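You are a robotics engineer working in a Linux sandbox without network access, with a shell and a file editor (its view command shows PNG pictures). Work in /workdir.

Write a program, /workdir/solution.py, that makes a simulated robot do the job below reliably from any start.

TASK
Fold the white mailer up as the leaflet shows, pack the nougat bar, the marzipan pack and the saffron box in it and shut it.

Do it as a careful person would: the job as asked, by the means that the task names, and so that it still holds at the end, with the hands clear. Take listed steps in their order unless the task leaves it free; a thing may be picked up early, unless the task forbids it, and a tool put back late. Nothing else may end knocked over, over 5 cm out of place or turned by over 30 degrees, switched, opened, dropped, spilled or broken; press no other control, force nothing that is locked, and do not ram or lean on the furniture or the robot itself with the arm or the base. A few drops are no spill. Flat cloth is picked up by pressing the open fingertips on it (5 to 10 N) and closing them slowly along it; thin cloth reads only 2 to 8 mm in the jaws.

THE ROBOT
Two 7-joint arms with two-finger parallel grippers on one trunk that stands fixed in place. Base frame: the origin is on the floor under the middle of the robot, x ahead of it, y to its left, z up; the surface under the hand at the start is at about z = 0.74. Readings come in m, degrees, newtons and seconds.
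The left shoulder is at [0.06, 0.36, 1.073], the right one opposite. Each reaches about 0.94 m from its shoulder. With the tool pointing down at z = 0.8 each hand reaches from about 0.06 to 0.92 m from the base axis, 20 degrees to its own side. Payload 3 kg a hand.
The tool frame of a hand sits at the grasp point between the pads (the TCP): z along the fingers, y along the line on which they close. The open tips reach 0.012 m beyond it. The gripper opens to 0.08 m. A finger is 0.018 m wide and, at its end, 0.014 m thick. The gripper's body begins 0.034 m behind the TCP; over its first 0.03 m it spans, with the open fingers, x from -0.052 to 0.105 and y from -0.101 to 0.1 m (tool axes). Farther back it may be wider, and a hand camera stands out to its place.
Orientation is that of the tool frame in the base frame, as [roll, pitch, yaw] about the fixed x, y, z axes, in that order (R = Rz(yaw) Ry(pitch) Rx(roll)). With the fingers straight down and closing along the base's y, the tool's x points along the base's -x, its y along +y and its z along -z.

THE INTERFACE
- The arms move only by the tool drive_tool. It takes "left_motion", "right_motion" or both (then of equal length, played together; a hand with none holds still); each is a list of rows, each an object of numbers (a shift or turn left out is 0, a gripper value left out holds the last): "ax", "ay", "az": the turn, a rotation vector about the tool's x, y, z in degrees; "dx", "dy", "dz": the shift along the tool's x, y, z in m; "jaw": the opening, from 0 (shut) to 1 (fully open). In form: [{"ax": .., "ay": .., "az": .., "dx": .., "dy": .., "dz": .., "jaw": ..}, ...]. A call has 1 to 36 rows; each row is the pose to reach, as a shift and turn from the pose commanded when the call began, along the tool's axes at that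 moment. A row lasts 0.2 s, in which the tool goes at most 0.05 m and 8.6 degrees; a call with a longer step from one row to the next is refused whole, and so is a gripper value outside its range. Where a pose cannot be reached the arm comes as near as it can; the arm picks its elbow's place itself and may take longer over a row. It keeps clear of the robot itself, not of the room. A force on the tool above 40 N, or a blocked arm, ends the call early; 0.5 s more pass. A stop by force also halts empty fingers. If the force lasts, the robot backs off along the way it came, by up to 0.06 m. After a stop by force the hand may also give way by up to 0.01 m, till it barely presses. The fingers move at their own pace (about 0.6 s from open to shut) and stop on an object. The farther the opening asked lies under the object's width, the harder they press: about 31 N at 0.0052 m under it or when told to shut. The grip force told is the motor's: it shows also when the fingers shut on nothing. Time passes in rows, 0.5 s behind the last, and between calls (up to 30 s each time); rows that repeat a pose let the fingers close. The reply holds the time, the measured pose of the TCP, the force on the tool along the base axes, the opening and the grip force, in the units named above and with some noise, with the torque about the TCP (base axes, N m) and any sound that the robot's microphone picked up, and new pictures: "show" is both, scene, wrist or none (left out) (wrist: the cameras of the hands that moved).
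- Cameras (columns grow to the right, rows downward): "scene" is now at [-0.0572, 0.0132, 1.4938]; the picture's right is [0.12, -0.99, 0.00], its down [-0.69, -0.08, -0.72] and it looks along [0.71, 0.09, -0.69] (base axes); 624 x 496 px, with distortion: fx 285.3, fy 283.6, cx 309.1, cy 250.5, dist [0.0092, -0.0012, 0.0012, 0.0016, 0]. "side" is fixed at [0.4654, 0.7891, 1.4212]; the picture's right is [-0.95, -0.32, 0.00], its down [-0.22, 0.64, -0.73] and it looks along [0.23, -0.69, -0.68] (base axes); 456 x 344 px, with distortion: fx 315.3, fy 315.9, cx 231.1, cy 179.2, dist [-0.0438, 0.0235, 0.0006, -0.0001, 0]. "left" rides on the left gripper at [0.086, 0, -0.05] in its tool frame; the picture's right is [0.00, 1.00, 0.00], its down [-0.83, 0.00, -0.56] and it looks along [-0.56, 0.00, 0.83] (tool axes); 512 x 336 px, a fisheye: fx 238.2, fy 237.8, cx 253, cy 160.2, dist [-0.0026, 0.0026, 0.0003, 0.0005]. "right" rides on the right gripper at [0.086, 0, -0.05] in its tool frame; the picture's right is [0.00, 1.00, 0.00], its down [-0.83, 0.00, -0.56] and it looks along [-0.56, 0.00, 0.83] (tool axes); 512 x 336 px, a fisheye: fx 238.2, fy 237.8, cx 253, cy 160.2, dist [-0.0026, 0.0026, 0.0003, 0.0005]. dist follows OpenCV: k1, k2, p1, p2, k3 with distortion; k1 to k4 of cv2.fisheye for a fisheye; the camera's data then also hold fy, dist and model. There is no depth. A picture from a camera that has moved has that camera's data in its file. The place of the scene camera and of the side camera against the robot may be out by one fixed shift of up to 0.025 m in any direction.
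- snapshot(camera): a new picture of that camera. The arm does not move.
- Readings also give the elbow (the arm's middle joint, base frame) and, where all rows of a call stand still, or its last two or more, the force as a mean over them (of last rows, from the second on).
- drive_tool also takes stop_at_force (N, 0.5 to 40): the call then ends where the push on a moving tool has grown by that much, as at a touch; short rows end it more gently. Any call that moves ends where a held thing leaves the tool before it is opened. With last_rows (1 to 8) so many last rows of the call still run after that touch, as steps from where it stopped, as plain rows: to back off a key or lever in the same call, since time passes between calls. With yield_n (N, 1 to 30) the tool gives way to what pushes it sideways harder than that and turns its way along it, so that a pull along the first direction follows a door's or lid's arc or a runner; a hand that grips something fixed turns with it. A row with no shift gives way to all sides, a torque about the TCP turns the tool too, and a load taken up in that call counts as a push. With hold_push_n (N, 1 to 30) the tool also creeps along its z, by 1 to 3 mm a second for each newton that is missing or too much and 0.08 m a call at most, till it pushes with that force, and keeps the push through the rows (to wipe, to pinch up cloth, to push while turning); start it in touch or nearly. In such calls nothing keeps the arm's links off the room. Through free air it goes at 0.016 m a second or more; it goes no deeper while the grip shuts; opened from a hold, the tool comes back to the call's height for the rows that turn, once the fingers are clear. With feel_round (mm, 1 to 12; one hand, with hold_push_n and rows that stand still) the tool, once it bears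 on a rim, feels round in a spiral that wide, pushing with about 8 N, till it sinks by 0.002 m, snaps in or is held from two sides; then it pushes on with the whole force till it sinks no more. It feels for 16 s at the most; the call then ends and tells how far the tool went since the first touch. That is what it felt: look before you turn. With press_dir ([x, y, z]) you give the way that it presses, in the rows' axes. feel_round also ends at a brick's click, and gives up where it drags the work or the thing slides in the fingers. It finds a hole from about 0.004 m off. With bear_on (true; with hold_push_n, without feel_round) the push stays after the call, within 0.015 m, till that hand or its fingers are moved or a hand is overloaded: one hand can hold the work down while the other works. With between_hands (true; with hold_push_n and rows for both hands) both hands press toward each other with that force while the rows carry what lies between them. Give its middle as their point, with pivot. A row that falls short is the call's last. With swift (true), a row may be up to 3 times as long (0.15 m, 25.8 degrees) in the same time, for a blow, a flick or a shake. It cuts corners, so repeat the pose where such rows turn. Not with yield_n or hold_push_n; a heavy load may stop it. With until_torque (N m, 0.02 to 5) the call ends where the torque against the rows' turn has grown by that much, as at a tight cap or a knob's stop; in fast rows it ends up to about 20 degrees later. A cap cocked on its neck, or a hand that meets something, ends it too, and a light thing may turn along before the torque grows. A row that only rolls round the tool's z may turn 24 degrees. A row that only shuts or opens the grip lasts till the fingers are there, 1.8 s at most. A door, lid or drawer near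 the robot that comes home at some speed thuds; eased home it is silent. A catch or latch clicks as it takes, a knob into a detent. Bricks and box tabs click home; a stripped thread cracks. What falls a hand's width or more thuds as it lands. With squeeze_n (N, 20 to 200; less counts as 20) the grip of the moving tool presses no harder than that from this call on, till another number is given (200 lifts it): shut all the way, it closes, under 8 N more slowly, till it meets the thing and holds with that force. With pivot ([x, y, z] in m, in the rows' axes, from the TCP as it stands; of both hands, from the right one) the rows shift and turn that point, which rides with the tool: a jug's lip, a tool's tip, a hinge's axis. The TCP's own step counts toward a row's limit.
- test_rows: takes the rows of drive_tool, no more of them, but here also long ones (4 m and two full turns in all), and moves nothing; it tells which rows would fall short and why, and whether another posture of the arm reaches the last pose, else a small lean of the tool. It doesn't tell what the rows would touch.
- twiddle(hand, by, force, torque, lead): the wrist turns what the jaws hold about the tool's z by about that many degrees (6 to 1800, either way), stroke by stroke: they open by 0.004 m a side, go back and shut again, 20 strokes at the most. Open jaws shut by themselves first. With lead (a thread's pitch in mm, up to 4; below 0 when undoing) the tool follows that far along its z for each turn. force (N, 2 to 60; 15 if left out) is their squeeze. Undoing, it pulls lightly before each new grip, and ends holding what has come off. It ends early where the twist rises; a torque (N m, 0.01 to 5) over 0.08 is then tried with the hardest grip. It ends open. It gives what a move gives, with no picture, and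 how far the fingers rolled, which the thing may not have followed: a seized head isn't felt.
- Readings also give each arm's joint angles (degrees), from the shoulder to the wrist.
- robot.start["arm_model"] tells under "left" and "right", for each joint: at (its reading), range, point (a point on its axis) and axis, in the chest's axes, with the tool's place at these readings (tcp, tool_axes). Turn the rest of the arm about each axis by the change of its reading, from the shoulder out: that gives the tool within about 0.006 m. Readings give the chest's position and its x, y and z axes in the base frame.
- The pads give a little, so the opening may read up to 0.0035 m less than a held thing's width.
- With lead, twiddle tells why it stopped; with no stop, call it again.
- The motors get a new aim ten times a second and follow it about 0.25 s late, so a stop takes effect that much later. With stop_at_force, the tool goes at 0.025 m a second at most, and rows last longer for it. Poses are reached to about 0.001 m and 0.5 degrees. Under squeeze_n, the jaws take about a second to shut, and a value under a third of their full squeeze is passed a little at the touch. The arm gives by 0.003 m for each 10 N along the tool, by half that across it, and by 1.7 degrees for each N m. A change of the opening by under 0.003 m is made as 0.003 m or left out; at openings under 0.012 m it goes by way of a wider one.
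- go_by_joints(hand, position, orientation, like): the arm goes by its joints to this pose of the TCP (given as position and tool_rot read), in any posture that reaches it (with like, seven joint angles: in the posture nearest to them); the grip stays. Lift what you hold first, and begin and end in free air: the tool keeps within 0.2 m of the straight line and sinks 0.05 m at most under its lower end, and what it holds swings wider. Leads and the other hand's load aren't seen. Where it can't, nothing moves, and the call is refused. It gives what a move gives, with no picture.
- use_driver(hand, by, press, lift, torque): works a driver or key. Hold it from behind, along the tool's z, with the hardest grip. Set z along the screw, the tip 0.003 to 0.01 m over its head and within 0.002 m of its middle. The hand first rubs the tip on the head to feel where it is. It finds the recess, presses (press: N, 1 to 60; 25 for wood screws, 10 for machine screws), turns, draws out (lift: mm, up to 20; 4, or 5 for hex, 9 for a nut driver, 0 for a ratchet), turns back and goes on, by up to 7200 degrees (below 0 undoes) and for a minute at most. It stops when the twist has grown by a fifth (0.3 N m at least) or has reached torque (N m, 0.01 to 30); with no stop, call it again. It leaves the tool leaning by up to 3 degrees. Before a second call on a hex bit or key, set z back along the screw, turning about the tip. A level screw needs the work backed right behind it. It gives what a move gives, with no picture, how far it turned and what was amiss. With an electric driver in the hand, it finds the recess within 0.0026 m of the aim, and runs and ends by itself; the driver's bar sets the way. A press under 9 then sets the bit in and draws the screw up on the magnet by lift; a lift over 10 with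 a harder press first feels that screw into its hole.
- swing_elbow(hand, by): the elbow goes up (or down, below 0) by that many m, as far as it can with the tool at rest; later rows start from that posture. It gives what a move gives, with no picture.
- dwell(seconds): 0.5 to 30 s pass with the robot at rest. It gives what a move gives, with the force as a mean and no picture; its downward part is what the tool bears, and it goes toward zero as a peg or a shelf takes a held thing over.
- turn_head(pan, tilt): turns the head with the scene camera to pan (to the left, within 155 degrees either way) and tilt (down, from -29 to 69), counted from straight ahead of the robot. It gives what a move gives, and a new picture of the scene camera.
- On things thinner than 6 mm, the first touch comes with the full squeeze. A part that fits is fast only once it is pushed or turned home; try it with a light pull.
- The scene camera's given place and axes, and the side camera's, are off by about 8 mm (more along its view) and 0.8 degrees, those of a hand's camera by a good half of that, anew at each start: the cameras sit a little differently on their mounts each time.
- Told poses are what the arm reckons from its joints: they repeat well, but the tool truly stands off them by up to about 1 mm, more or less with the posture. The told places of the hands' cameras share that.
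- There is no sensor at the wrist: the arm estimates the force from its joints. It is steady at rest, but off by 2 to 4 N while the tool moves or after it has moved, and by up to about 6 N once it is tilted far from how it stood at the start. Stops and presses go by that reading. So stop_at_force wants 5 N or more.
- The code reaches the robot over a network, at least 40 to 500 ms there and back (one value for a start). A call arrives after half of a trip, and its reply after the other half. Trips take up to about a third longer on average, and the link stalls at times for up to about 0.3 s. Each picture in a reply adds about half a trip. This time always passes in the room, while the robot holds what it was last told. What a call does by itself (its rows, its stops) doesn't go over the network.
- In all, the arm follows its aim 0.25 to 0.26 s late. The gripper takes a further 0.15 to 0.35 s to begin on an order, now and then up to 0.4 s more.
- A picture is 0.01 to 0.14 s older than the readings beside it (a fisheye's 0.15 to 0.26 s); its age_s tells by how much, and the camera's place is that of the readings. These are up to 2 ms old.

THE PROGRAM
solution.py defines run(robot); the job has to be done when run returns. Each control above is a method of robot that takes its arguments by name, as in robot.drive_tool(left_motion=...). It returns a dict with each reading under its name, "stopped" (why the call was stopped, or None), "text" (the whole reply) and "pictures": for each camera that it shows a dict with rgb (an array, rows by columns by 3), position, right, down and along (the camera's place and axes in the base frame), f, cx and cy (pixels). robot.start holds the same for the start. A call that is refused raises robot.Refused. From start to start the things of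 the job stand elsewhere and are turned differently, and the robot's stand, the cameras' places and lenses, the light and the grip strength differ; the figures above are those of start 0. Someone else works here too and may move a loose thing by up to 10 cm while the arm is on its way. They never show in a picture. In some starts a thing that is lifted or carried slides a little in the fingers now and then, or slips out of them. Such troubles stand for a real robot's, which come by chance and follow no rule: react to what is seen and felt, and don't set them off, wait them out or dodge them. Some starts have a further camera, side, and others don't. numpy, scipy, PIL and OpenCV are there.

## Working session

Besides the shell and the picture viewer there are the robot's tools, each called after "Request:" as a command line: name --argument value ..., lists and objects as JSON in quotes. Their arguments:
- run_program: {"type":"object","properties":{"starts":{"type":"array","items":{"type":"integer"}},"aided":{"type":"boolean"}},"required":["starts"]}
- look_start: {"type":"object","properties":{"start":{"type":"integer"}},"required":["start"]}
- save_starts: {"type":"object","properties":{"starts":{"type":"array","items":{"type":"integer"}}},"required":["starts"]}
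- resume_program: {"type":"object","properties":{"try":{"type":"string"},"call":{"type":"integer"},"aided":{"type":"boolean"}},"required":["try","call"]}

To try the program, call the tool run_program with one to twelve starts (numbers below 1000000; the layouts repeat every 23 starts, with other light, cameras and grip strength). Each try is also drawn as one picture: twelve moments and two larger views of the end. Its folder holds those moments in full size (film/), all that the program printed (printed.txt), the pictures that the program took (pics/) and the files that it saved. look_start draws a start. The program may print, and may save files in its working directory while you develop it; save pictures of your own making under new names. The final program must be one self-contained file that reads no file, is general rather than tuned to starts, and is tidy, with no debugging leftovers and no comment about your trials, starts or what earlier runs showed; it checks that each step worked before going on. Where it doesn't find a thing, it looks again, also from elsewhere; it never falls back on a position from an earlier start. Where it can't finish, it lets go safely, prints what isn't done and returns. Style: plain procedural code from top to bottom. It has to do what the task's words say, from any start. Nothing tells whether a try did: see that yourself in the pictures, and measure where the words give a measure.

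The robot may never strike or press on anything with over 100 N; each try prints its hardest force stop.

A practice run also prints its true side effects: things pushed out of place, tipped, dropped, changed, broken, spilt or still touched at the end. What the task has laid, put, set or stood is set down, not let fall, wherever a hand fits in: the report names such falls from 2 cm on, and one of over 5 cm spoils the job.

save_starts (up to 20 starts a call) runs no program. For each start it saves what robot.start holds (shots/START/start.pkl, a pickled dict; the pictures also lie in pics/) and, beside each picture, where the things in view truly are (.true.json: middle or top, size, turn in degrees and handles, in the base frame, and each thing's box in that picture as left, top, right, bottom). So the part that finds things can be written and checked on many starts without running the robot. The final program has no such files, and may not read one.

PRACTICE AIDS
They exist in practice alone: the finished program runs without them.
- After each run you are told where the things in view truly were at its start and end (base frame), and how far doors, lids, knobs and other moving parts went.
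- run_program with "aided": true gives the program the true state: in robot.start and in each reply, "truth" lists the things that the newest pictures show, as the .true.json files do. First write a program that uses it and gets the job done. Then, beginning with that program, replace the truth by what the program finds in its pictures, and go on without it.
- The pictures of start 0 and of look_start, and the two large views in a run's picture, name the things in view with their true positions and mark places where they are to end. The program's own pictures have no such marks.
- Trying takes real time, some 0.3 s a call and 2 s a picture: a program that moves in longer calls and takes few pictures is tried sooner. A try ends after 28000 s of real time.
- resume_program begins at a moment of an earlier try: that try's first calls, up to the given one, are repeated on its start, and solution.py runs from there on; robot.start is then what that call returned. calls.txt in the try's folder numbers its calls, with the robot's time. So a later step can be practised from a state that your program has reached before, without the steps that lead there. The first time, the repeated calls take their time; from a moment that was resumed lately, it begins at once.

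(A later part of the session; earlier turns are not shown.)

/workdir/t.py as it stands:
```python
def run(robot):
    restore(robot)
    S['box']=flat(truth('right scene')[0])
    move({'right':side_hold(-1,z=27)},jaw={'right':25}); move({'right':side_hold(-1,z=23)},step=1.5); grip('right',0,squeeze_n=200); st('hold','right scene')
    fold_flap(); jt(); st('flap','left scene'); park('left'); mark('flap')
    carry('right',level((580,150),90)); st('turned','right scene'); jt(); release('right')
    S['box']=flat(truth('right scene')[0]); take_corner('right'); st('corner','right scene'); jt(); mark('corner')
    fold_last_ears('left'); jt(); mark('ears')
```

Request:
resume_program --try "063_start2" --call 184 --aided true

```text
start 2: the program ran to its end; ended at 295 s after 52 calls; force stops 0; side effects: parcel front is still touched; picture: runs/064_start2/film.png
truly, at the start (base frame, m): white mailer middle [0.589, 0.194, 0.741], turned -89.0 degrees; nougat bar middle [0.673, -0.262, 0.754], turned -85.0 degrees; white mailer inside top [0.593, 0.194, 0.743], turned -89.0 degrees; marzipan pack middle [0.588, -0.269, 0.755], turned -85.0 degrees; saffron box middle [0.503, -0.277, 0.754], turned -85.0 degrees; goods tray middle [0.588, -0.269, 0.746], turned -85.0 degrees; white mailer front wall middle [0.5, 0.192, 0.741], turned to 0.0 degrees (shut 90.0, open 0.0); white mailer right outer wall middle [0.592, 0.062, 0.741], turned to -0.0 degrees (shut 90.0, open 0.0); white mailer right front ear middle [0.503, 0.072, 0.741], turned to -0.0 degrees (shut 90.0, open 0.0); white mailer back wall middle [0.68, 0.196, 0.741], turned to -0.0 degrees (shut 90.0, open 0.0); white mailer right wall top middle [0.593, 0.026, 0.741],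 turned to 0.0 degrees (shut 90.0, open 0.0); white mailer right back ear middle [0.681, 0.076, 0.741], turned to 0.0 degrees (shut 90.0, open 0.0); white mailer left outer wall middle [0.587, 0.326, 0.741], turned to -0.0 degrees (shut 90.0, open 0.0); white mailer left front ear middle [0.498, 0.313, 0.741], turned to -0.0 degrees (shut 90.0, open 0.0); white mailer right inner wall middle [0.594, -0.011, 0.741], turned to 0.0 degrees (shut 90.0, open 0.0); white mailer left back ear middle [0.676, 0.316, 0.741], turned to 0.0 degrees (shut 90.0, open 0.0)
truly, at the end (base frame, m): white mailer middle [0.581, 0.151, 0.742], turned 90.0 degrees; nougat bar middle [0.673, -0.262, 0.754], turned -85.0 degrees; white mailer inside top [0.577, 0.152, 0.743], turned 90.0 degrees; marzipan pack middle [0.588, -0.269, 0.755], turned -85.0 degrees; saffron box middle [0.503, -0.277, 0.754], turned -85.0 degrees; white mailer left front ear middle [0.613, 0.056, 0.774], turned to 89.5 degrees (shut 90.0, open 0.0); white mailer left wall top middle [0.581, 0.056, 0.809], turned to 82.1 degrees (shut 90.0, open 0.0); white mailer left inner wall middle [0.581, 0.06, 0.777], turned to 97.2 degrees (shut 90.0, open 0.0); white mailer left outer wall middle [0.581, 0.053, 0.775], turned to 89.6 degrees (shut 90.0, open 0.0); white mailer front wall middle [0.638, 0.151, 0.775], turned to 88.3 degrees (shut 90.0, open 0.0); white mailer left back ear middle [0.549, 0.057, 0.774], turned to 89.5 degrees (shut 90.0, open 0.0); white mailer back wall middle [0.524, 0.152, 0.776], turned to 89.0 degrees (shut 90.0, open 0.0); white mailer right inner wall middle [0.582, 0.357, 0.743], turned to 0.7 degrees (shut 90.0, open 0.0); white mailer right front ear middle [0.614, 0.247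, 0.774], turned to 88.0 degrees (shut 90.0, open 0.0); white mailer right wall top middle [0.582, 0.32, 0.742], turned to 0.9 degrees (shut 90.0, open 0.0); white mailer left lid wing middle [0.477, 0.04, 0.84], turned to -0.2 degrees (shut 90.0, open 0.0)
truly, parts that move: white mailer front wall turns from 90 (shut) to 0 (open) degrees: 0 at the start, 0 to 88.3 on the way, 88.3 at the end; white mailer right outer wall turns from 90 (shut) to 0 (open) degrees: -0 at the start, -0 to 0.3 on the way, 0.3 at the end; white mailer right front ear turns from 90 (shut) to 0 (open) degrees: -0 at the start, -19.8 to 172 on the way, 88 at the end; white mailer back wall turns from 90 (shut) to 0 (open) degrees: -0 at the start, -0 to 91.1 on the way, 89 at the end; white mailer right wall top turns from 90 (shut) to 0 (open) degrees: 0 at the start, 0 to 0.9 on the way, 0.9 at the end; white mailer right back ear turns from 90 (shut) to 0 (open) degrees: 0 at the start, 0 to 172 on the way, 88.1 at the end; white mailer left outer wall turns from 90 (shut) to 0 (open) degrees: -0 at the start, -0 to 90.2 on the way, 89.6 at the end; white mailer left front ear turns from 90 (shut) to 0 (open) degrees: -0 at the start, -0 to 89.8 on the way, 89.5 at the end
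hold l[ 44  85 210] F[-2  1 -2] w3 r[-95  -4  25] F[1 0 4] w9 box [0 0 1] [0 0 0] | FW=88 BW=91 L=-14 TF=3 lFE=90 lO=90 lT=82 lI=98
(-50, 10) l[ 45 165 164] F[-3  0  0] w3 r[-95  -4  24] F[3 1 1] w9 box [0 0 0] [0 0 0] | FW=88 BW=88 L=-48 TF=8 lFE=90 lO=90 lT=82 lI=98 rFE=-20
(-105, 58) l[ 45 191  63] F[2 2 4] w3 r[-96  -5  24] F[ 0 -2  3] w9 box [-1 -1  0] [0 0 0] | FW=88 BW=87 L=-102 TF=56 lFE=90 lO=90 lT=82 lI=98 rFE=-20
(-112, 108) l[ 45 163  61] F[0 3 0] w3 r[-96  -5  24] F[ 0 -2  2] w9 box [-1 -1  0] [0 0 0] | FW=88 BW=87 L=-109 TF=107 lFE=90 lO=90 lT=82 lI=98
(-55, 55) l[ 45 150 164] F[-2  2 -2] w3 r[-95  -5  24] F[ 1 -1  1] w9 box [ 0 -1  0] [0 0 0] | FW=88 BW=88 L=-54 TF=55 lFE=90 lO=90 lT=82 lI=98
    [ 33  27 -17  96   9  69  -2] [ 23  36  20 119 -25  28 -14]
flap l[ 54 150 213] F[ 0  1 -1] w30 r[-96  -5  24] F[-1 -2  3] w9 box [-1 -1  0] [0 0 0] | FW=88 BW=88 L=-54 TF=54 lFE=90 lO=90 lT=82 lI=98
turned l[274 100 271] F[-1  1 -2] w30 r[-95  -4  24] F[-1  1  2] w9 box [ 0 -2  0] [ 0  0 -1] | FW=88 BW=88 L=-54 TF=54 lFE=90 lO=90 lT=82 lI=98 rFE=-20
    [ 20 -20 -28 145 -12  53  46] [   7   53   36   95  -41   45 -118]
corner l[273 101 271] F[1 1 0] w30 r[-63 -58  45] F[0 0 0] w3 box [0 0 0] [0 0 0] | FW=88 BW=88 L=-54 lFE=90 lO=90 lT=82 lI=97 rFE=-20
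    [ 20 -20 -28 145 -12  53  46] [  8  55  32  90 -10  31 -56]
back ear l[69 42 42] F[ 0 -1 -1] w0 r[-62 -57  45] F[ 0  2 -1] w3 box [0 1 1] [1 0 0] | FW=88 BW=89 L=-55 lFE=90 lBE=90 lO=90 lT=82 lI=97 rBE=172
front ear l[ 68 -43  42] F[ 0  3 -2] w0 r[-62 -57  45] F[ 1 -1  0] w3 box [ 1 -1  0] [ 0  0 -1] | FW=88 BW=89 lFE=90 lO=90 lT=82 lI=97 rFE=172 rBE=88
ears l[260 -10 131] F[0 0 0] w0 r[-62 -57  44] F[ 0  1 -1] w3 box [1 0 0] [0 0 0] | FW=88 BW=89 lFE=90 lBE=90 lO=90 lT=82 lI=97 rFE=88
    [ 104  -41 -111  127  -41   46 -162] [  8  55  32  90 -10  31 -56]
```

```bash
cd /workdir && ls && wc -l lib.py dev.py steps.py t.py && cat lib.py
```

```text
base.py
col.py
dev.py
geo.py
ik.py
k.py
k1.py
k2.py
lay.py
lib.py
m.png
m2.png
m_left.png
m_scene.png
mk
mont.py
pics
rect.py
runs
shots
solution.py
start0
steps.py
summ.py
t.py
t038.py
t041.py
t042.py
t043.py
t045.py
top.py
  185 lib.py
   55 dev.py
  296 steps.py
    8 t.py
  544 total
"""Fold the mailer, pack the three goods and shut it. Lengths are in mm, angles in degrees."""
import numpy as np
import cv2
from scipy.spatial.transform import Rotation

TABLE = 740.0
TIP = 12.0
X, Y, Z = np.eye(3)
S = {}


class Trouble(Exception):
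    """A step did not go as planned."""


# ---------------------------------------------------------------- geometry

def sin(a):
    return np.sin(np.radians(a))


def cos(a):
    return np.cos(np.radians(a))


def shift(x, y=0.0, z=0.0):
    T = np.eye(4)
    T[:3, 3] = x if np.ndim(x) else (x, y, z)
    return T


def turn(axis, angle, about=(0, 0, 0)):
    x, y, z = axis
    K = np.array([[0, -z, y], [z, 0, -x], [-y, x, 0]], float)
    T = np.eye(4)
    T[:3, :3] += sin(angle) * K + (1 - cos(angle)) * K @ K
    T[:3, 3] = about - T[:3, :3] @ about
    return T


def inv(T):
    return np.linalg.inv(T)


def apply(T, points):
    return np.asarray(points, float) @ T[:3, :3].T + T[:3, 3]


def rotvec(T):
    return Rotation.from_matrix(T[:3, :3]).as_rotvec(degrees=True)


def from_rotvec(vector, place=(0, 0, 0)):
    T = shift(np.array(place, float))
    T[:3, :3] = Rotation.from_rotvec(vector, degrees=True).as_matrix()
    return T


def between(A, B, t):
    D = inv(A) @ B
    return A @ from_rotvec(rotvec(D) * t, D[:3, 3] * t)


def heading(T):
    return np.degrees(np.arctan2(T[1, 0], T[0, 0]))


def level(place, yaw):
    """A frame that lies on the table."""
    return shift(place[0], place[1], TABLE) @ turn(Z, yaw)


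def tool(place, camera, lean=0.0, toward=0.0, contact=(0, 0, 0)):
    """Pose of the fingertips, pointing down.

    camera is the azimuth of the camera's side; the hand leans toward another azimuth.
    contact is the point of the fingers (tool axes, from the tips) that comes to place.
    """
    lean_axis = (-sin(toward), cos(toward), 0)
    return (shift(np.array(place, float)) @ turn(lean_axis, lean) @ turn(Z, camera) @ turn(X, 180)
            @ shift(-np.array(contact, float)))


# ---------------------------------------------------------------- the blank
# Flat coordinates: x to the right, y toward the lid, z up, origin under the middle of the floor.

CARD = 3.0
PANELS = {
    'floor': (None, None, None, [(-98.2, -56.5), (98.2, -56.5), (98.2, 56.5), (-98.2, 56.5)]),
    'front': ('floor', (0, -56.5), -X, [(-94.8, -56.5), (-94.8, -123.5), (-10, -123.5), (-7, -116.5), (0, -113.5),
                                        (7, -116.5), (10, -123.5), (94.8, -123.5), (94.8, -56.5)]),
    'back': ('floor', (0, 56.5), X, [(-94.8, 56.5), (94.8, 56.5), (94.8, 123.5), (-94.8, 123.5)]),
    'lid': ('back', (0, 123.5), X, [(-87, 123.5), (87, 123.5), (87, 233), (-87, 233)]),
    'flap': ('lid', (0, 233), X, [(-82.5, 233), (82.5, 233), (82.5, 276), (80, 285), (73.5, 291.5), (64.5, 294),
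                                  (-64.5, 294), (-73.5, 291.5), (-80, 285), (-82.5, 276)]),
}
for side in (-1, 1):
    for name, parent, hinge, outline in (
            ('front ear', 'front', 94.8, [(94.8, -59.5), (94.8, -121), (123, -120), (147, -106), (147, -59.5)]),
            ('back ear', 'back', 94.8, [(94.8, 59.5), (147, 59.5), (147, 106), (123, 120), (94.8, 121)]),
            ('outer', 'floor', 98.2, [(98.2, -58), (165.3, -58), (165.3, 58), (98.2, 58)]),
            ('top', ('outer', side), 165.3, [(165.3, -54), (172, -54), (172, 54), (165.3, 54)]),
            ('inner', ('top', side), 172, [(172, -54), (236, -51), (236, 51), (172, 54)]),
            ('wing', 'lid', 87, [(87, 125), (100, 127), (115, 136), (130, 150), (145, 172), (145, 206), (87, 226)])):
        PANELS[name, side] = (parent, (side * hinge, 0), -side * Y, [(side * x, y) for x, y in outline][::side])
CREASES = [name for name in PANELS if name != 'floor']


def crease(name, angle):
    """The motion of a panel that folds by angle, in flat coordinates."""
    _, hinge, axis, _ = PANELS[name]
    return turn(axis, angle, (hinge[0], hinge[1], CARD / 2))


def panel_frames(floor, angles):
    frames = {'floor': floor}
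    for name in CREASES:
        frames[name] = frames[PANELS[name][0]] @ crease(name, angles[name])
    return frames


# ---------------------------------------------------------------- moving

HANDS = {-1: 'left', 1: 'right'}


def measured(hand):
    reply = S['reply']
    T = shift(np.array(reply[hand + '_position']) * 1000)
    T[:3, :3] = Rotation.from_euler('xyz', reply[hand + '_tool_rot'], degrees=True).as_matrix()
    return T @ shift(0, 0, TIP)


def opening(hand):
    return S['reply'][hand + '_grip_width'] * 1000


def row(start, goal, jaw):
    D = shift(0, 0, TIP) @ inv(start) @ goal @ shift(0, 0, -TIP)
    values = dict(zip(('dx', 'dy', 'dz', 'ax', 'ay', 'az'), map(float, np.r_[D[:3, 3] / 1000, rotvec(D)])))
    if jaw is not None:
        values['jaw'] = float(np.clip(jaw / 80, 0, 1))
    return values


def move(paths, jaw=None, step=40.0, twist=8.0, **options):
    """Take the fingertips of one or both hands through their poses; True if a touch ended it."""
    paths = {hand: path if isinstance(path, list) else [path] for hand, path in paths.items()}
    poses = {hand: [S[hand]] for hand in paths}
    for k in range(max(map(len, paths.values()))):
        legs = {hand: (poses[hand][-1], path[min(k, len(path) - 1)]) for hand, path in paths.items()}
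        count = int(np.ceil(max(max(np.linalg.norm(B[:3, 3] - A[:3, 3]) / step,
                                    np.linalg.norm(rotvec(inv(A) @ B)) / twist, 0.5) for A, B in legs.values())))
        for hand, (A, B) in legs.items():
            poses[hand] += [between(A, B, (i + 1) / count) for i in range(count)]
    for first in range(1, len(poses[hand]), 36):
        rows = {hand + '_motion': [row(S[hand], T, (jaw or {}).get(hand)) for T in poses[hand][first:first + 36]]
                for hand in poses}
        reply = S['reply'] = S['robot'].drive_tool(**rows, **options)
        short = [line for line in reply['text'].split('\n') if 'out of reach' in line]
        for hand in poses:
            S[hand] = measured(hand) if reply['stopped'] or short else poses[hand][first:first + 36][-1]
        if short or (reply['stopped'] and 'stop_at_force' not in options):
            raise Trouble(short[0] if short else reply['stopped'])
        if reply['stopped']:
            return True
    return False


def grip(hand, width, **options):
    move({hand: [S[hand]] * 2}, jaw={hand: width}, **options)


def swing(hand, goal, **options):
    """Move through free air, turning the wrist the way round that its range allows."""
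    stop = -80 if hand == 'left' else 100
    a, b = [(heading(T) - stop) % 360 if hand == 'left' else -((stop - 20 - heading(T)) % 360)
            for T in (S[hand], goal)]
    count = int(abs(b - a) // 100) + 1
    unturned = shift(S[hand][:3, 3]) @ turn(Z, b - a) @ shift(-S[hand][:3, 3]) @ S[hand]
    path = []
    for i in range(1, count + 1):
        T = between(unturned, goal, i / count)
        path.append(turn(Z, (a - b) * (1 - i / count), T[:3, 3]) @ T)
    move({hand: path}, **options)
```

```bash
cd /workdir && cat dev.py && cat steps.py && cat t.py && cat mk
```

```text
# ---------------------------------------------------------------- development aids
np.set_printoptions(precision=1,suppress=True,linewidth=200)
TN={'white mailer':'floor','front wall':'front','back wall':'back','lid':'lid','tuck flap':'flap'}
for sd,w in HANDS.items():
    for a,b in(('front ear','front ear'),('back ear','back ear'),('outer wall','outer'),('wall top','top'),('inner wall','inner'),('lid wing','wing')): TN[w+' '+a]=(b,sd)
MID={'floor':(0,0),'front':(0,-89.8),'back':(0,90.2),'lid':(0,178.4),'flap':(0,263),'front ear':(120,-88.6),'back ear':(120,88.6),'outer':(132,0),'top':(168.9,0),'inner':(205.2,0),'wing':(111.9,178.2)}
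def ab(n): return {'front':'FW','back':'BW','lid':'L','flap':'TF'}[n] if isinstance(n,str) else 'lr'[n[1]>0]+''.join(w[0] for w in n[0].split()).upper()
def truth(cams=''):
    rs=[S['robot'].snapshot(camera=c) for c in cams.split()] or [S['reply']]
    seen={}
    for r in rs:
        for t in r.get('truth') or []:
            n=t['name'].replace('white mailer ','')
            if n in TN: seen[TN[n]]=t
            else: S['things'][n]=t
    A=S['tangles']
    for n,t in seen.items():
        if n!='floor': A[n]=t['now']
    ok=lambda n:n=='floor' or (n in seen and ok(PANELS[n][0]))
    F=panel_frames(np.eye(4),A); P=[];Q=[]
    for n,t in seen.items():
        if ok(n):
            m=MID[n] if isinstance(n,str) else (MID[n[0]][0]*n[1],MID[n[0]][1])
            P.append(apply(F[n],(m[0],m[1],1.5))); Q.append(np.array(t['centre'])*1000)
    if len(P)>=3:
        P,Q=np.array(P),np.array(Q); R=Rotation.align_vectors(Q-Q.mean(0),P-P.mean(0))[0].as_matrix()
        T=np.eye(4); T[:3,:3]=R; T[:3,3]=Q.mean(0)-R@P.mean(0); S['tfloor']=T
    S['seen']=seen
    return S['tfloor'],dict(A)
def init(robot):
    S.update(robot=robot,reply=robot.start,things={},tangles={n:0. for n in CREASES},tfloor=None)
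    for h in HANDS.values(): S[h]=measured(h)
    truth()
def resync():
    for h in HANDS.values(): S[h]=measured(h)
def flat(T): return level(T[:3,3],heading(T))
def jt(): print('   ',*[np.round(S['reply'][h+'_joint angles']).astype(int) for h in HANDS.values()])
def st(tag,cams='scene',B=None):
    T,A=truth(cams); B=S['box'] if B is None else B; D=inv(B)@T; I=lambda v:np.round(v).astype(int)
    print(tag,' '.join('%s%s F%s w%.0f'%(h[0],I((inv(B)@measured(h))[:3,3]),I(B[:3,:3].T@S['reply'][h+'_ft_force']),opening(h)) for h in HANDS.values()),
          'box',I(D[:3,3]),I(rotvec(D)),'|',' '.join('%s=%.0f'%(ab(n),A[n]) for n in CREASES if n in S['seen'] and abs(A[n])>1.5))
import pickle
class Counter:
    def __init__(s,r): s.r=r; s.start=r.start; s.Refused=r.Refused
    def __getattr__(s,n):
        f=getattr(s.r,n)
        def g(*a,**k): S['calls']+=1; return f(*a,**k)
        return g
def begin(robot):
    S['calls']=0; init(Counter(robot))
def mark(name): pickle.dump({k:v for k,v in S.items() if k not in('robot','reply')},open('mark_%s.pkl'%name,'wb'))
def restore(robot):
    S.update(pickle.loads(SAVED)); S.update(robot=Counter(robot),reply=robot.start)
def sounds(): return [l for l in S['reply']['text'].split('\n') if not l.startswith(('left','right','chest','head','clock'))]

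# ---------------------------------------------------------------- steps

def legs(a, b, step):
    a, b = np.array(a, float), np.array(b, float)
    count = int(np.abs(b - a).max() // step) + 1
    return [a + (b - a) * (i + 1) / count for i in range(count)]


def wall_hold(angle=90, roll=0, lift=0, box=None):
    """Pose of the hand that pinches the front wall; the box may be rolled onto a side crease."""
    box = S['box'] if box is None else box
    return (box @ shift(0, 0, lift) @ turn(Y, roll, (np.sign(roll) * 98.2, 0, 0)) @ crease('front', angle) @ S['pinch'])


def scoop(side):
    hand, holder, box = HANDS[side], HANDS[-side], S['box']
    u, camera = 40 * side, 90 - 90 * side

    def edge(v, z, lean=2.9, width=60, depth=0):
        return S['box'] @ tool((u, v, z), camera, lean, -90, (0, side * width / 2, -depth))

    def lid(z, aside=0):
        return S['box'] @ tool((u - side * aside, 170, z), 90 + 90 * side, 30, 90 + 90 * side)

    def arc(angle, push=7.5):
        r = 180 - push - 2 * (angle / 37) ** 2
        return edge(56.5 - r * cos(angle), r * sin(angle))

    swing(holder, lid(150, 80), jaw={holder: 0})
    swing(hand, edge(-133, 120), jaw={hand: 60})
    S['box'] = flat(truth(hand)[0])
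    move({hand: edge(-133, 10), holder: lid(40)})
    move({hand: edge(-133, -0.3)}, step=4)
    move({hand: edge(-121.5, -0.3)}, step=3)
    move({holder: lid(14)})
    move({holder: lid(0.5), hand: edge(-121.5, -2.5)}, step=3)
    move({hand: edge(-116, -2.5)}, step=1.5)
    move({hand: [arc(a) for a in np.r_[np.arange(-0.3, 10, 0.7), np.arange(11, 39, 1.3)]]})
    move({hand: [arc(38, -12), edge(-150, 90)]})
    move({hand: edge(-135, 40, 30, 80)}, jaw={hand: 80})
    move({hand: edge(-135, 9.5, 30, 80)}, step=10)
    move({hand: edge(-106, 9.5, 30, 80)}, stop_at_force=6)
    move({hand: edge(-86, 102, 50, 0, 20)}, step=8)
    grip(hand, 0, squeeze_n=40)
    move({holder: [lid(60), lid(250, 200)]})
    held = inv(panel_frames(*truth(hand + ' scene'))['front']) @ measured(hand)
    S['pinch'] = tool((held[0, 3], held[1, 3], 1.5), camera, 90, -90)


def raise_front(hand):
    move({hand: wall_hold(55, lift=15)}, step=15)
    move({hand: wall_hold(55, lift=-1)}, step=5)
    move({hand: [wall_hold(a, lift=-1) for a in range(60, 91, 5)]})


def fold_front(hand):
    move({hand: [wall_hold(a, lift=-1) for a in list(range(95, 126, 5)) + list(range(120, 84, -5))]})


def press_front():
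    box = S['box']

    def lid(z):
        return box @ tool((40, 160, z), 90, 15, 90)

    def pad(angle):
        return box @ tool(apply(crease('front', angle), (40, -111.5, 0)) - Z, 0, contact=(0, 17, 0))

    swing('left', lid(120), jaw={'left': 0})
    move({'left': lid(25)})
    move({'left': [lid(6), lid(-2.5)]}, step=3)
    grip('right', 34)
    move({'right': [pad(a) for a in range(80, 131, 5)]}, step=8)
    move({'right': [pad(a) for a in (140, 145, 150, 154)]}, step=2); st('154', 'right scene')
    for angle in range(157, 180, 3):
        move({'right': [pad(angle)] * 4}); st(str(angle), 'right scene')
        if measured('right')[2, 3] < TABLE + 23:
            break
    move({'right': [pad(a) for a in (160, 150, 140, 130, 120, 110, 100)] + [shift(0, 0, 35) @ pad(90)]}, step=8)
    move({'left': lid(100)})


def take_front(side):
    """Pinch the front wall near one end and seat the box on the table by touch."""
    hand = HANDS[side]
    floor, angles = truth(hand + ' scene')
    wall = panel_frames(floor, angles)['front']
    S['pinch'] = shift(68 * side, -98.5, 1.5) @ turn(Z, 15 * side) @ tool((0, 0, 0), 90 - 90 * side, 90, -90)
    move({hand: wall @ shift(0, -40, 0) @ S['pinch']}, jaw={hand: 34})
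    move({hand: wall @ S['pinch']}, step=10)
    grip(hand, 0, squeeze_n=200)
    S['box'] = flat(floor)
    move({hand: wall_hold(85, lift=6)})
    if not move({hand: wall_hold(85, lift=-12)}, stop_at_force=6):
        raise Trouble('no table under the box')
    sunk = (wall_hold(85)[2, 3] - measured(hand)[2, 3])
    S['pinch'] = shift(0, sunk, 0) @ S['pinch']
    move({hand: wall_hold(85)})


def fold_back():
    box = S['box']
    wing = shift(-105, 193, 1.5) @ tool((0, 0, 0), -135, 90, 135)

    def under(out, z):
        return box @ tool((-105 - 0.707 * out, 191.5 + 0.707 * out, z), -135, 30, 135, (0, 40, 0))

    def held(pitch, back, lid):
        return box @ turn(X, pitch, (0, -56.5, 1.5)) @ crease('back', back) @ crease('lid', lid) @ wing

    swing('left', under(55, 90), jaw={'left': 80})
    move({'left': under(55, 25), 'right': wall_hold(85, 10)})
    move({'left': [under(55, 11), under(22, 11)]}, step=6)
    move({'right': wall_hold(85, lift=-1)}, twist=4)
    stages = [(22, 18, 3), (0, 60, -10), (0, 105, -55), (0, 135, -88), (0, 70, -43)]
    move({'left': held(*stages[0])}, step=10, twist=4)
    grip('left', 0, squeeze_n=40)
    for a, b in zip(stages, stages[1:]):
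        move({'left': [held(*k) for k in legs(a, b, 5)]}, step=15, twist=5)
    grip('left', 30)
    move({'left': S['left'] @ shift(0, 0, -70)})
    move({'left': S['left'] @ shift(0, 0, -60)}, jaw={'left': 0})


def slide(hand, goal):
    start = S['box']
    move({hand: [wall_hold(88, lift=2, box=between(start, goal, t)) for t in np.linspace(0, 1, 8)]}, step=25, twist=6)
    S['box'] = goal
    move({hand: wall_hold(lift=-2)})


def beside(side, out, v, z, camera, lean):
    """A pose at one side of the box; camera is 0 outward and 90 toward the front."""
    azimuth = 90 - 90 * side - side * camera
    return S['box'] @ tool((side * out, v, z), azimuth, lean, azimuth)


def fold_ears(side):
    hand = HANDS[side]

    def go(points, **options):
        move({hand: [beside(side, *point) for point in points]}, **options)

    def pad(out, v, z, camera, lean=0):
        outward = 90 - 90 * side
        return S['box'] @ tool((side * out, v, z), outward - side * camera, lean, outward, (0, -side * 40, 0))

    swing(hand, pad(185, 108, 130, 45, 18), jaw={hand: 80})
    move({hand: pad(175, 108, 45, 45, 18)})
    move({hand: [pad(175, 108, 29, 45, 18), pad(136, 104, 29, 45, 18)]}, step=10)
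    move({hand: [pad(134, 68, 30, 45, 15), pad(124, 42, 32, 55, 8), pad(108, 28, 32, 75, 3), pad(92, 26, 32, 90),
                 pad(70, 33, 32, 90)]}, step=8, twist=6)
    move({hand: [pad(120, 20, 32, 90), pad(125, 10, 90, 90)]}, step=12)
    grip(hand, 0)
    go([(140, -60, 110, 50, 10), (130, -112, 90, 0, 20)])
    go([(130, -112, 34, 0, 20)], step=10)
    go([(135, -80, 34, 0, 20), (133, -45, 34, 0, 20), (112, -28, 34, 0, 20), (88, -22, 34, 0, 20), (68, -26, 34, 0, 20)], step=8)
    go([(70, -18, 34, 0, 20), (70, -15, 90, 0, 20)], step=10)
    go([(200, 0, 170, 0, 20), (380, 0, 250, 45, 10)])


def prebend(side):
    angles = list(range(5, 61, 5)) + list(range(55, -1, -5))
    move({HANDS[-side]: [wall_hold(90, side * a, box=S['box'] @ shift(-side * 120 * (a / 60) ** 2)) for a in angles]
          + [wall_hold(lift=-2)]})


def park(hand):
    side = 1 if hand == 'right' else -1
    move({hand: shift(0, 0, 60) @ S[hand]})
    swing(hand, tool((480, S['box'][1, 3] - side * 400, 1010), 180 - side * 45))


def release(hand):
    grip(hand, 30)
    move({hand: S[hand] @ shift(0, 0, -50)})


def lid_hold(back, lid, push=0):
    return S['box'] @ crease('back', back) @ crease('lid', lid) @ shift(0, -push, 0) @ S['grasp']


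def take_flap():
    """Pinch the flap, so that the lid steers the back wall."""
    box = S['box']
    floor, angles = truth('left scene')
    S['grasp'] = shift(45, 268, 1.5) @ tool((0, 0, 0), 170, 90, 80)
    flap = panel_frames(floor, angles)['flap']

    def under(out, below):
        return box @ tool(apply(inv(box) @ flap, (45 + 0.17 * out, 268 + out, 0)) - below * Z, 170, 30, 80, (0, 40, 0))

    swing('left', under(65, -60), jaw={'left': 80})
    move({'left': [under(65, 20), under(3, 20)]}, step=15)
    move({'left': lid_hold(72, -27)}, step=10, twist=4)
    grip('left', 0, squeeze_n=200); st('pinched', 'left scene')
    print(np.round(inv(panel_frames(*truth('scene'))['flap']) @ measured('left'), 2)[:3, 3])


def stand_back():
    move({'left': [lid_hold(*k) for k in legs((72, -27), (92, -12), 3)]}, step=10)


def under_side(side, angle, lean=20, extra=0):
    return S['box'] @ tool((side * (98.2 + 138 * cos(angle) + extra), -5, 1.5 + 138 * sin(angle)), 270, lean,
                           90 - 90 * side, (0, side * 14, -18))


def reach_under(hand, side, angle):
    swing(hand, shift(0, 0, 80) @ under_side(side, angle, extra=25), jaw={hand: 0})
    move({hand: [under_side(side, angle, extra=25), under_side(side, angle)]}, step=10)


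def raise_side(hand, side, start):
    move({hand: [under_side(side, a) for a in np.linspace(start, 55, 6)]
          + [under_side(side, a, 15) for a in np.linspace(60, 90, 6)]}, step=10)
    st('90', hand + ' scene')


def roll_in(hand, side):
    box = S['box']
    outward = 90 - 90 * side

    def over(out, z, width=50, lean=15):
        return box @ tool((side * out, -5, z), 270, lean, outward, (0, side * (width / 2 + 7), 0))

    move({hand: over(107, 118)}, jaw={hand: 50})
    move({hand: [over(95 + 50 * cos(a), 71 + 50 * sin(a)) for a in range(105, 181, 15)]}, step=10)
    move({hand: [over(54, 50, lean=8), over(56, 29, lean=0)]}, step=8)
    st('down', hand + ' scene')


def click_in(hand, side):
    def astride(z, lean=0, out=95):
        return S['box'] @ tool((side * out, -5, z), 270, lean, 90 - 90 * side)

    move({hand: astride(29, out=92)}, jaw={hand: 30}, step=2, squeeze_n=200)
    for attempt in range(4):
        move({hand: [astride(29)] * 3}, jaw={hand: 8.5}); st('squeeze', hand + ' scene')
        if opening(hand) > 11:
            move({hand: [astride(30, 7), astride(29)]}, twist=2); st('rock', hand + ' scene')
        if opening(hand) < 11:
            move({hand: astride(15)}, step=1.5); print(sounds()); heard = S['reply']['text']; st('press', hand + ' scene')
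            if 'click' in heard:
                return
        move({hand: astride(29)}, jaw={hand: 24})
    raise Trouble('no click')


def side_hold(side, box=None, z=26):
    return (S['box'] if box is None else box) @ tool((side * 95, -5, z), 270)


def fold_flap():
    def held(lid, flap):
        return S['box'] @ crease('back', 89) @ crease('lid', lid) @ crease('flap', flap) @ S['grasp']

    S['grasp'] = inv(panel_frames(*truth('left scene'))['flap']) @ measured('left')
    stages = [(-14, 3), (-50, 10), (-105, 58), (-112, 108), (-55, 55)]
    for a, b in zip(stages, stages[1:]):
        move({'left': [held(*k) for k in legs(a, b, 5)]}, step=15, twist=5); st(str(b), 'left scene')
    release('left')


def carry(hand, goal, height=25):
    """Lift the box by the hand that holds it and set it down elsewhere."""
    start = S['box']
    hold = inv(start) @ S[hand]
    path = [level((1 - t) * start[:2, 3] + t * goal[:2, 3], heading(start) + t * ((heading(goal) - heading(start) + 180) % 360 - 180))
            for t in np.linspace(0, 1, 9)]
    move({hand: [shift(0, 0, height) @ B @ hold for B in path] + [shift(0, 0, 6) @ goal @ hold]}, step=25, twist=6)
    move({hand: goal @ hold}, step=3)
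    S['box'] = goal


def take_corner(hand):
    """Pinch the standing front wall near its left end."""
    S['pinch'] = shift(-62, -100, 1.5) @ turn(Z, -22) @ tool((0, 0, 0), 180, 90, -90)
    swing(hand, wall_hold(88) @ shift(0, 0, -50), jaw={hand: 30})
    move({hand: wall_hold(88)}, step=10)
    grip(hand, 0, squeeze_n=200)


def fold_last_ears(hand):
    def at(u, v, z=42, lean=10, forward=0):
        return S['box'] @ shift(u, v, z) @ turn(X, forward) @ tool((0, 0, 0), 270, lean, 0)

    swing(hand, at(200, 76, 130, 20, 12), jaw={hand: 0})
    move({hand: at(195, 76, 44, 20, 12)})
    move({hand: [at(137, 74, 44, 20, 12), at(136, 45, 42, 15, 8), at(124, 26, forward=3), at(102, 16), at(80, 18),
                 at(68, 32), at(68, 43)]}, step=8); st('back ear', hand + ' scene')
    move({hand: [at(68, 15), at(68, 0, 85), at(135, -95, 85)]}, step=15)
    move({hand: [at(135, -95), at(140, -60), at(134, -40), at(122, -25), at(102, -16), at(80, -18), at(68, -32),
                 at(68, -43)]}, step=8); st('front ear', hand + ' scene')
    move({hand: [at(68, -15), at(68, -10, 100), at(260, -10, 130)]}, step=15); st('ears', hand + ' scene')
def run(robot):
    restore(robot)
    S['box']=flat(truth('right scene')[0])
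    move({'right':side_hold(-1,z=27)},jaw={'right':25}); move({'right':side_hold(-1,z=23)},step=1.5); grip('right',0,squeeze_n=200); st('hold','right scene')
    fold_flap(); jt(); st('flap','left scene'); park('left'); mark('flap')
    carry('right',level((580,150),90)); st('turned','right scene'); jt(); release('right')
    S['box']=flat(truth('right scene')[0]); take_corner('right'); st('corner','right scene'); jt(); mark('corner')
    fold_last_ears('left'); jt(); mark('ears')
#!/usr/bin/env python3
import sys,glob,pickle,ast
a=sys.argv[1:]; s=''.join(open('/workdir/'+f).read() for f in('lib.py','dev.py','steps.py',a[0] if a else 't.py'))
if len(a)>2:
    f=glob.glob('/workdir/runs/%s*/**/mark_%s.pkl'%(a[1],a[2]),recursive=True)[0]; b=open(f,'rb').read()
    s+='\nSAVED=%r\n'%b; print(f.split('/')[3],'call',pickle.loads(b)['calls'])
ast.parse(s); open('/workdir/solution.py','w').write(s)
```

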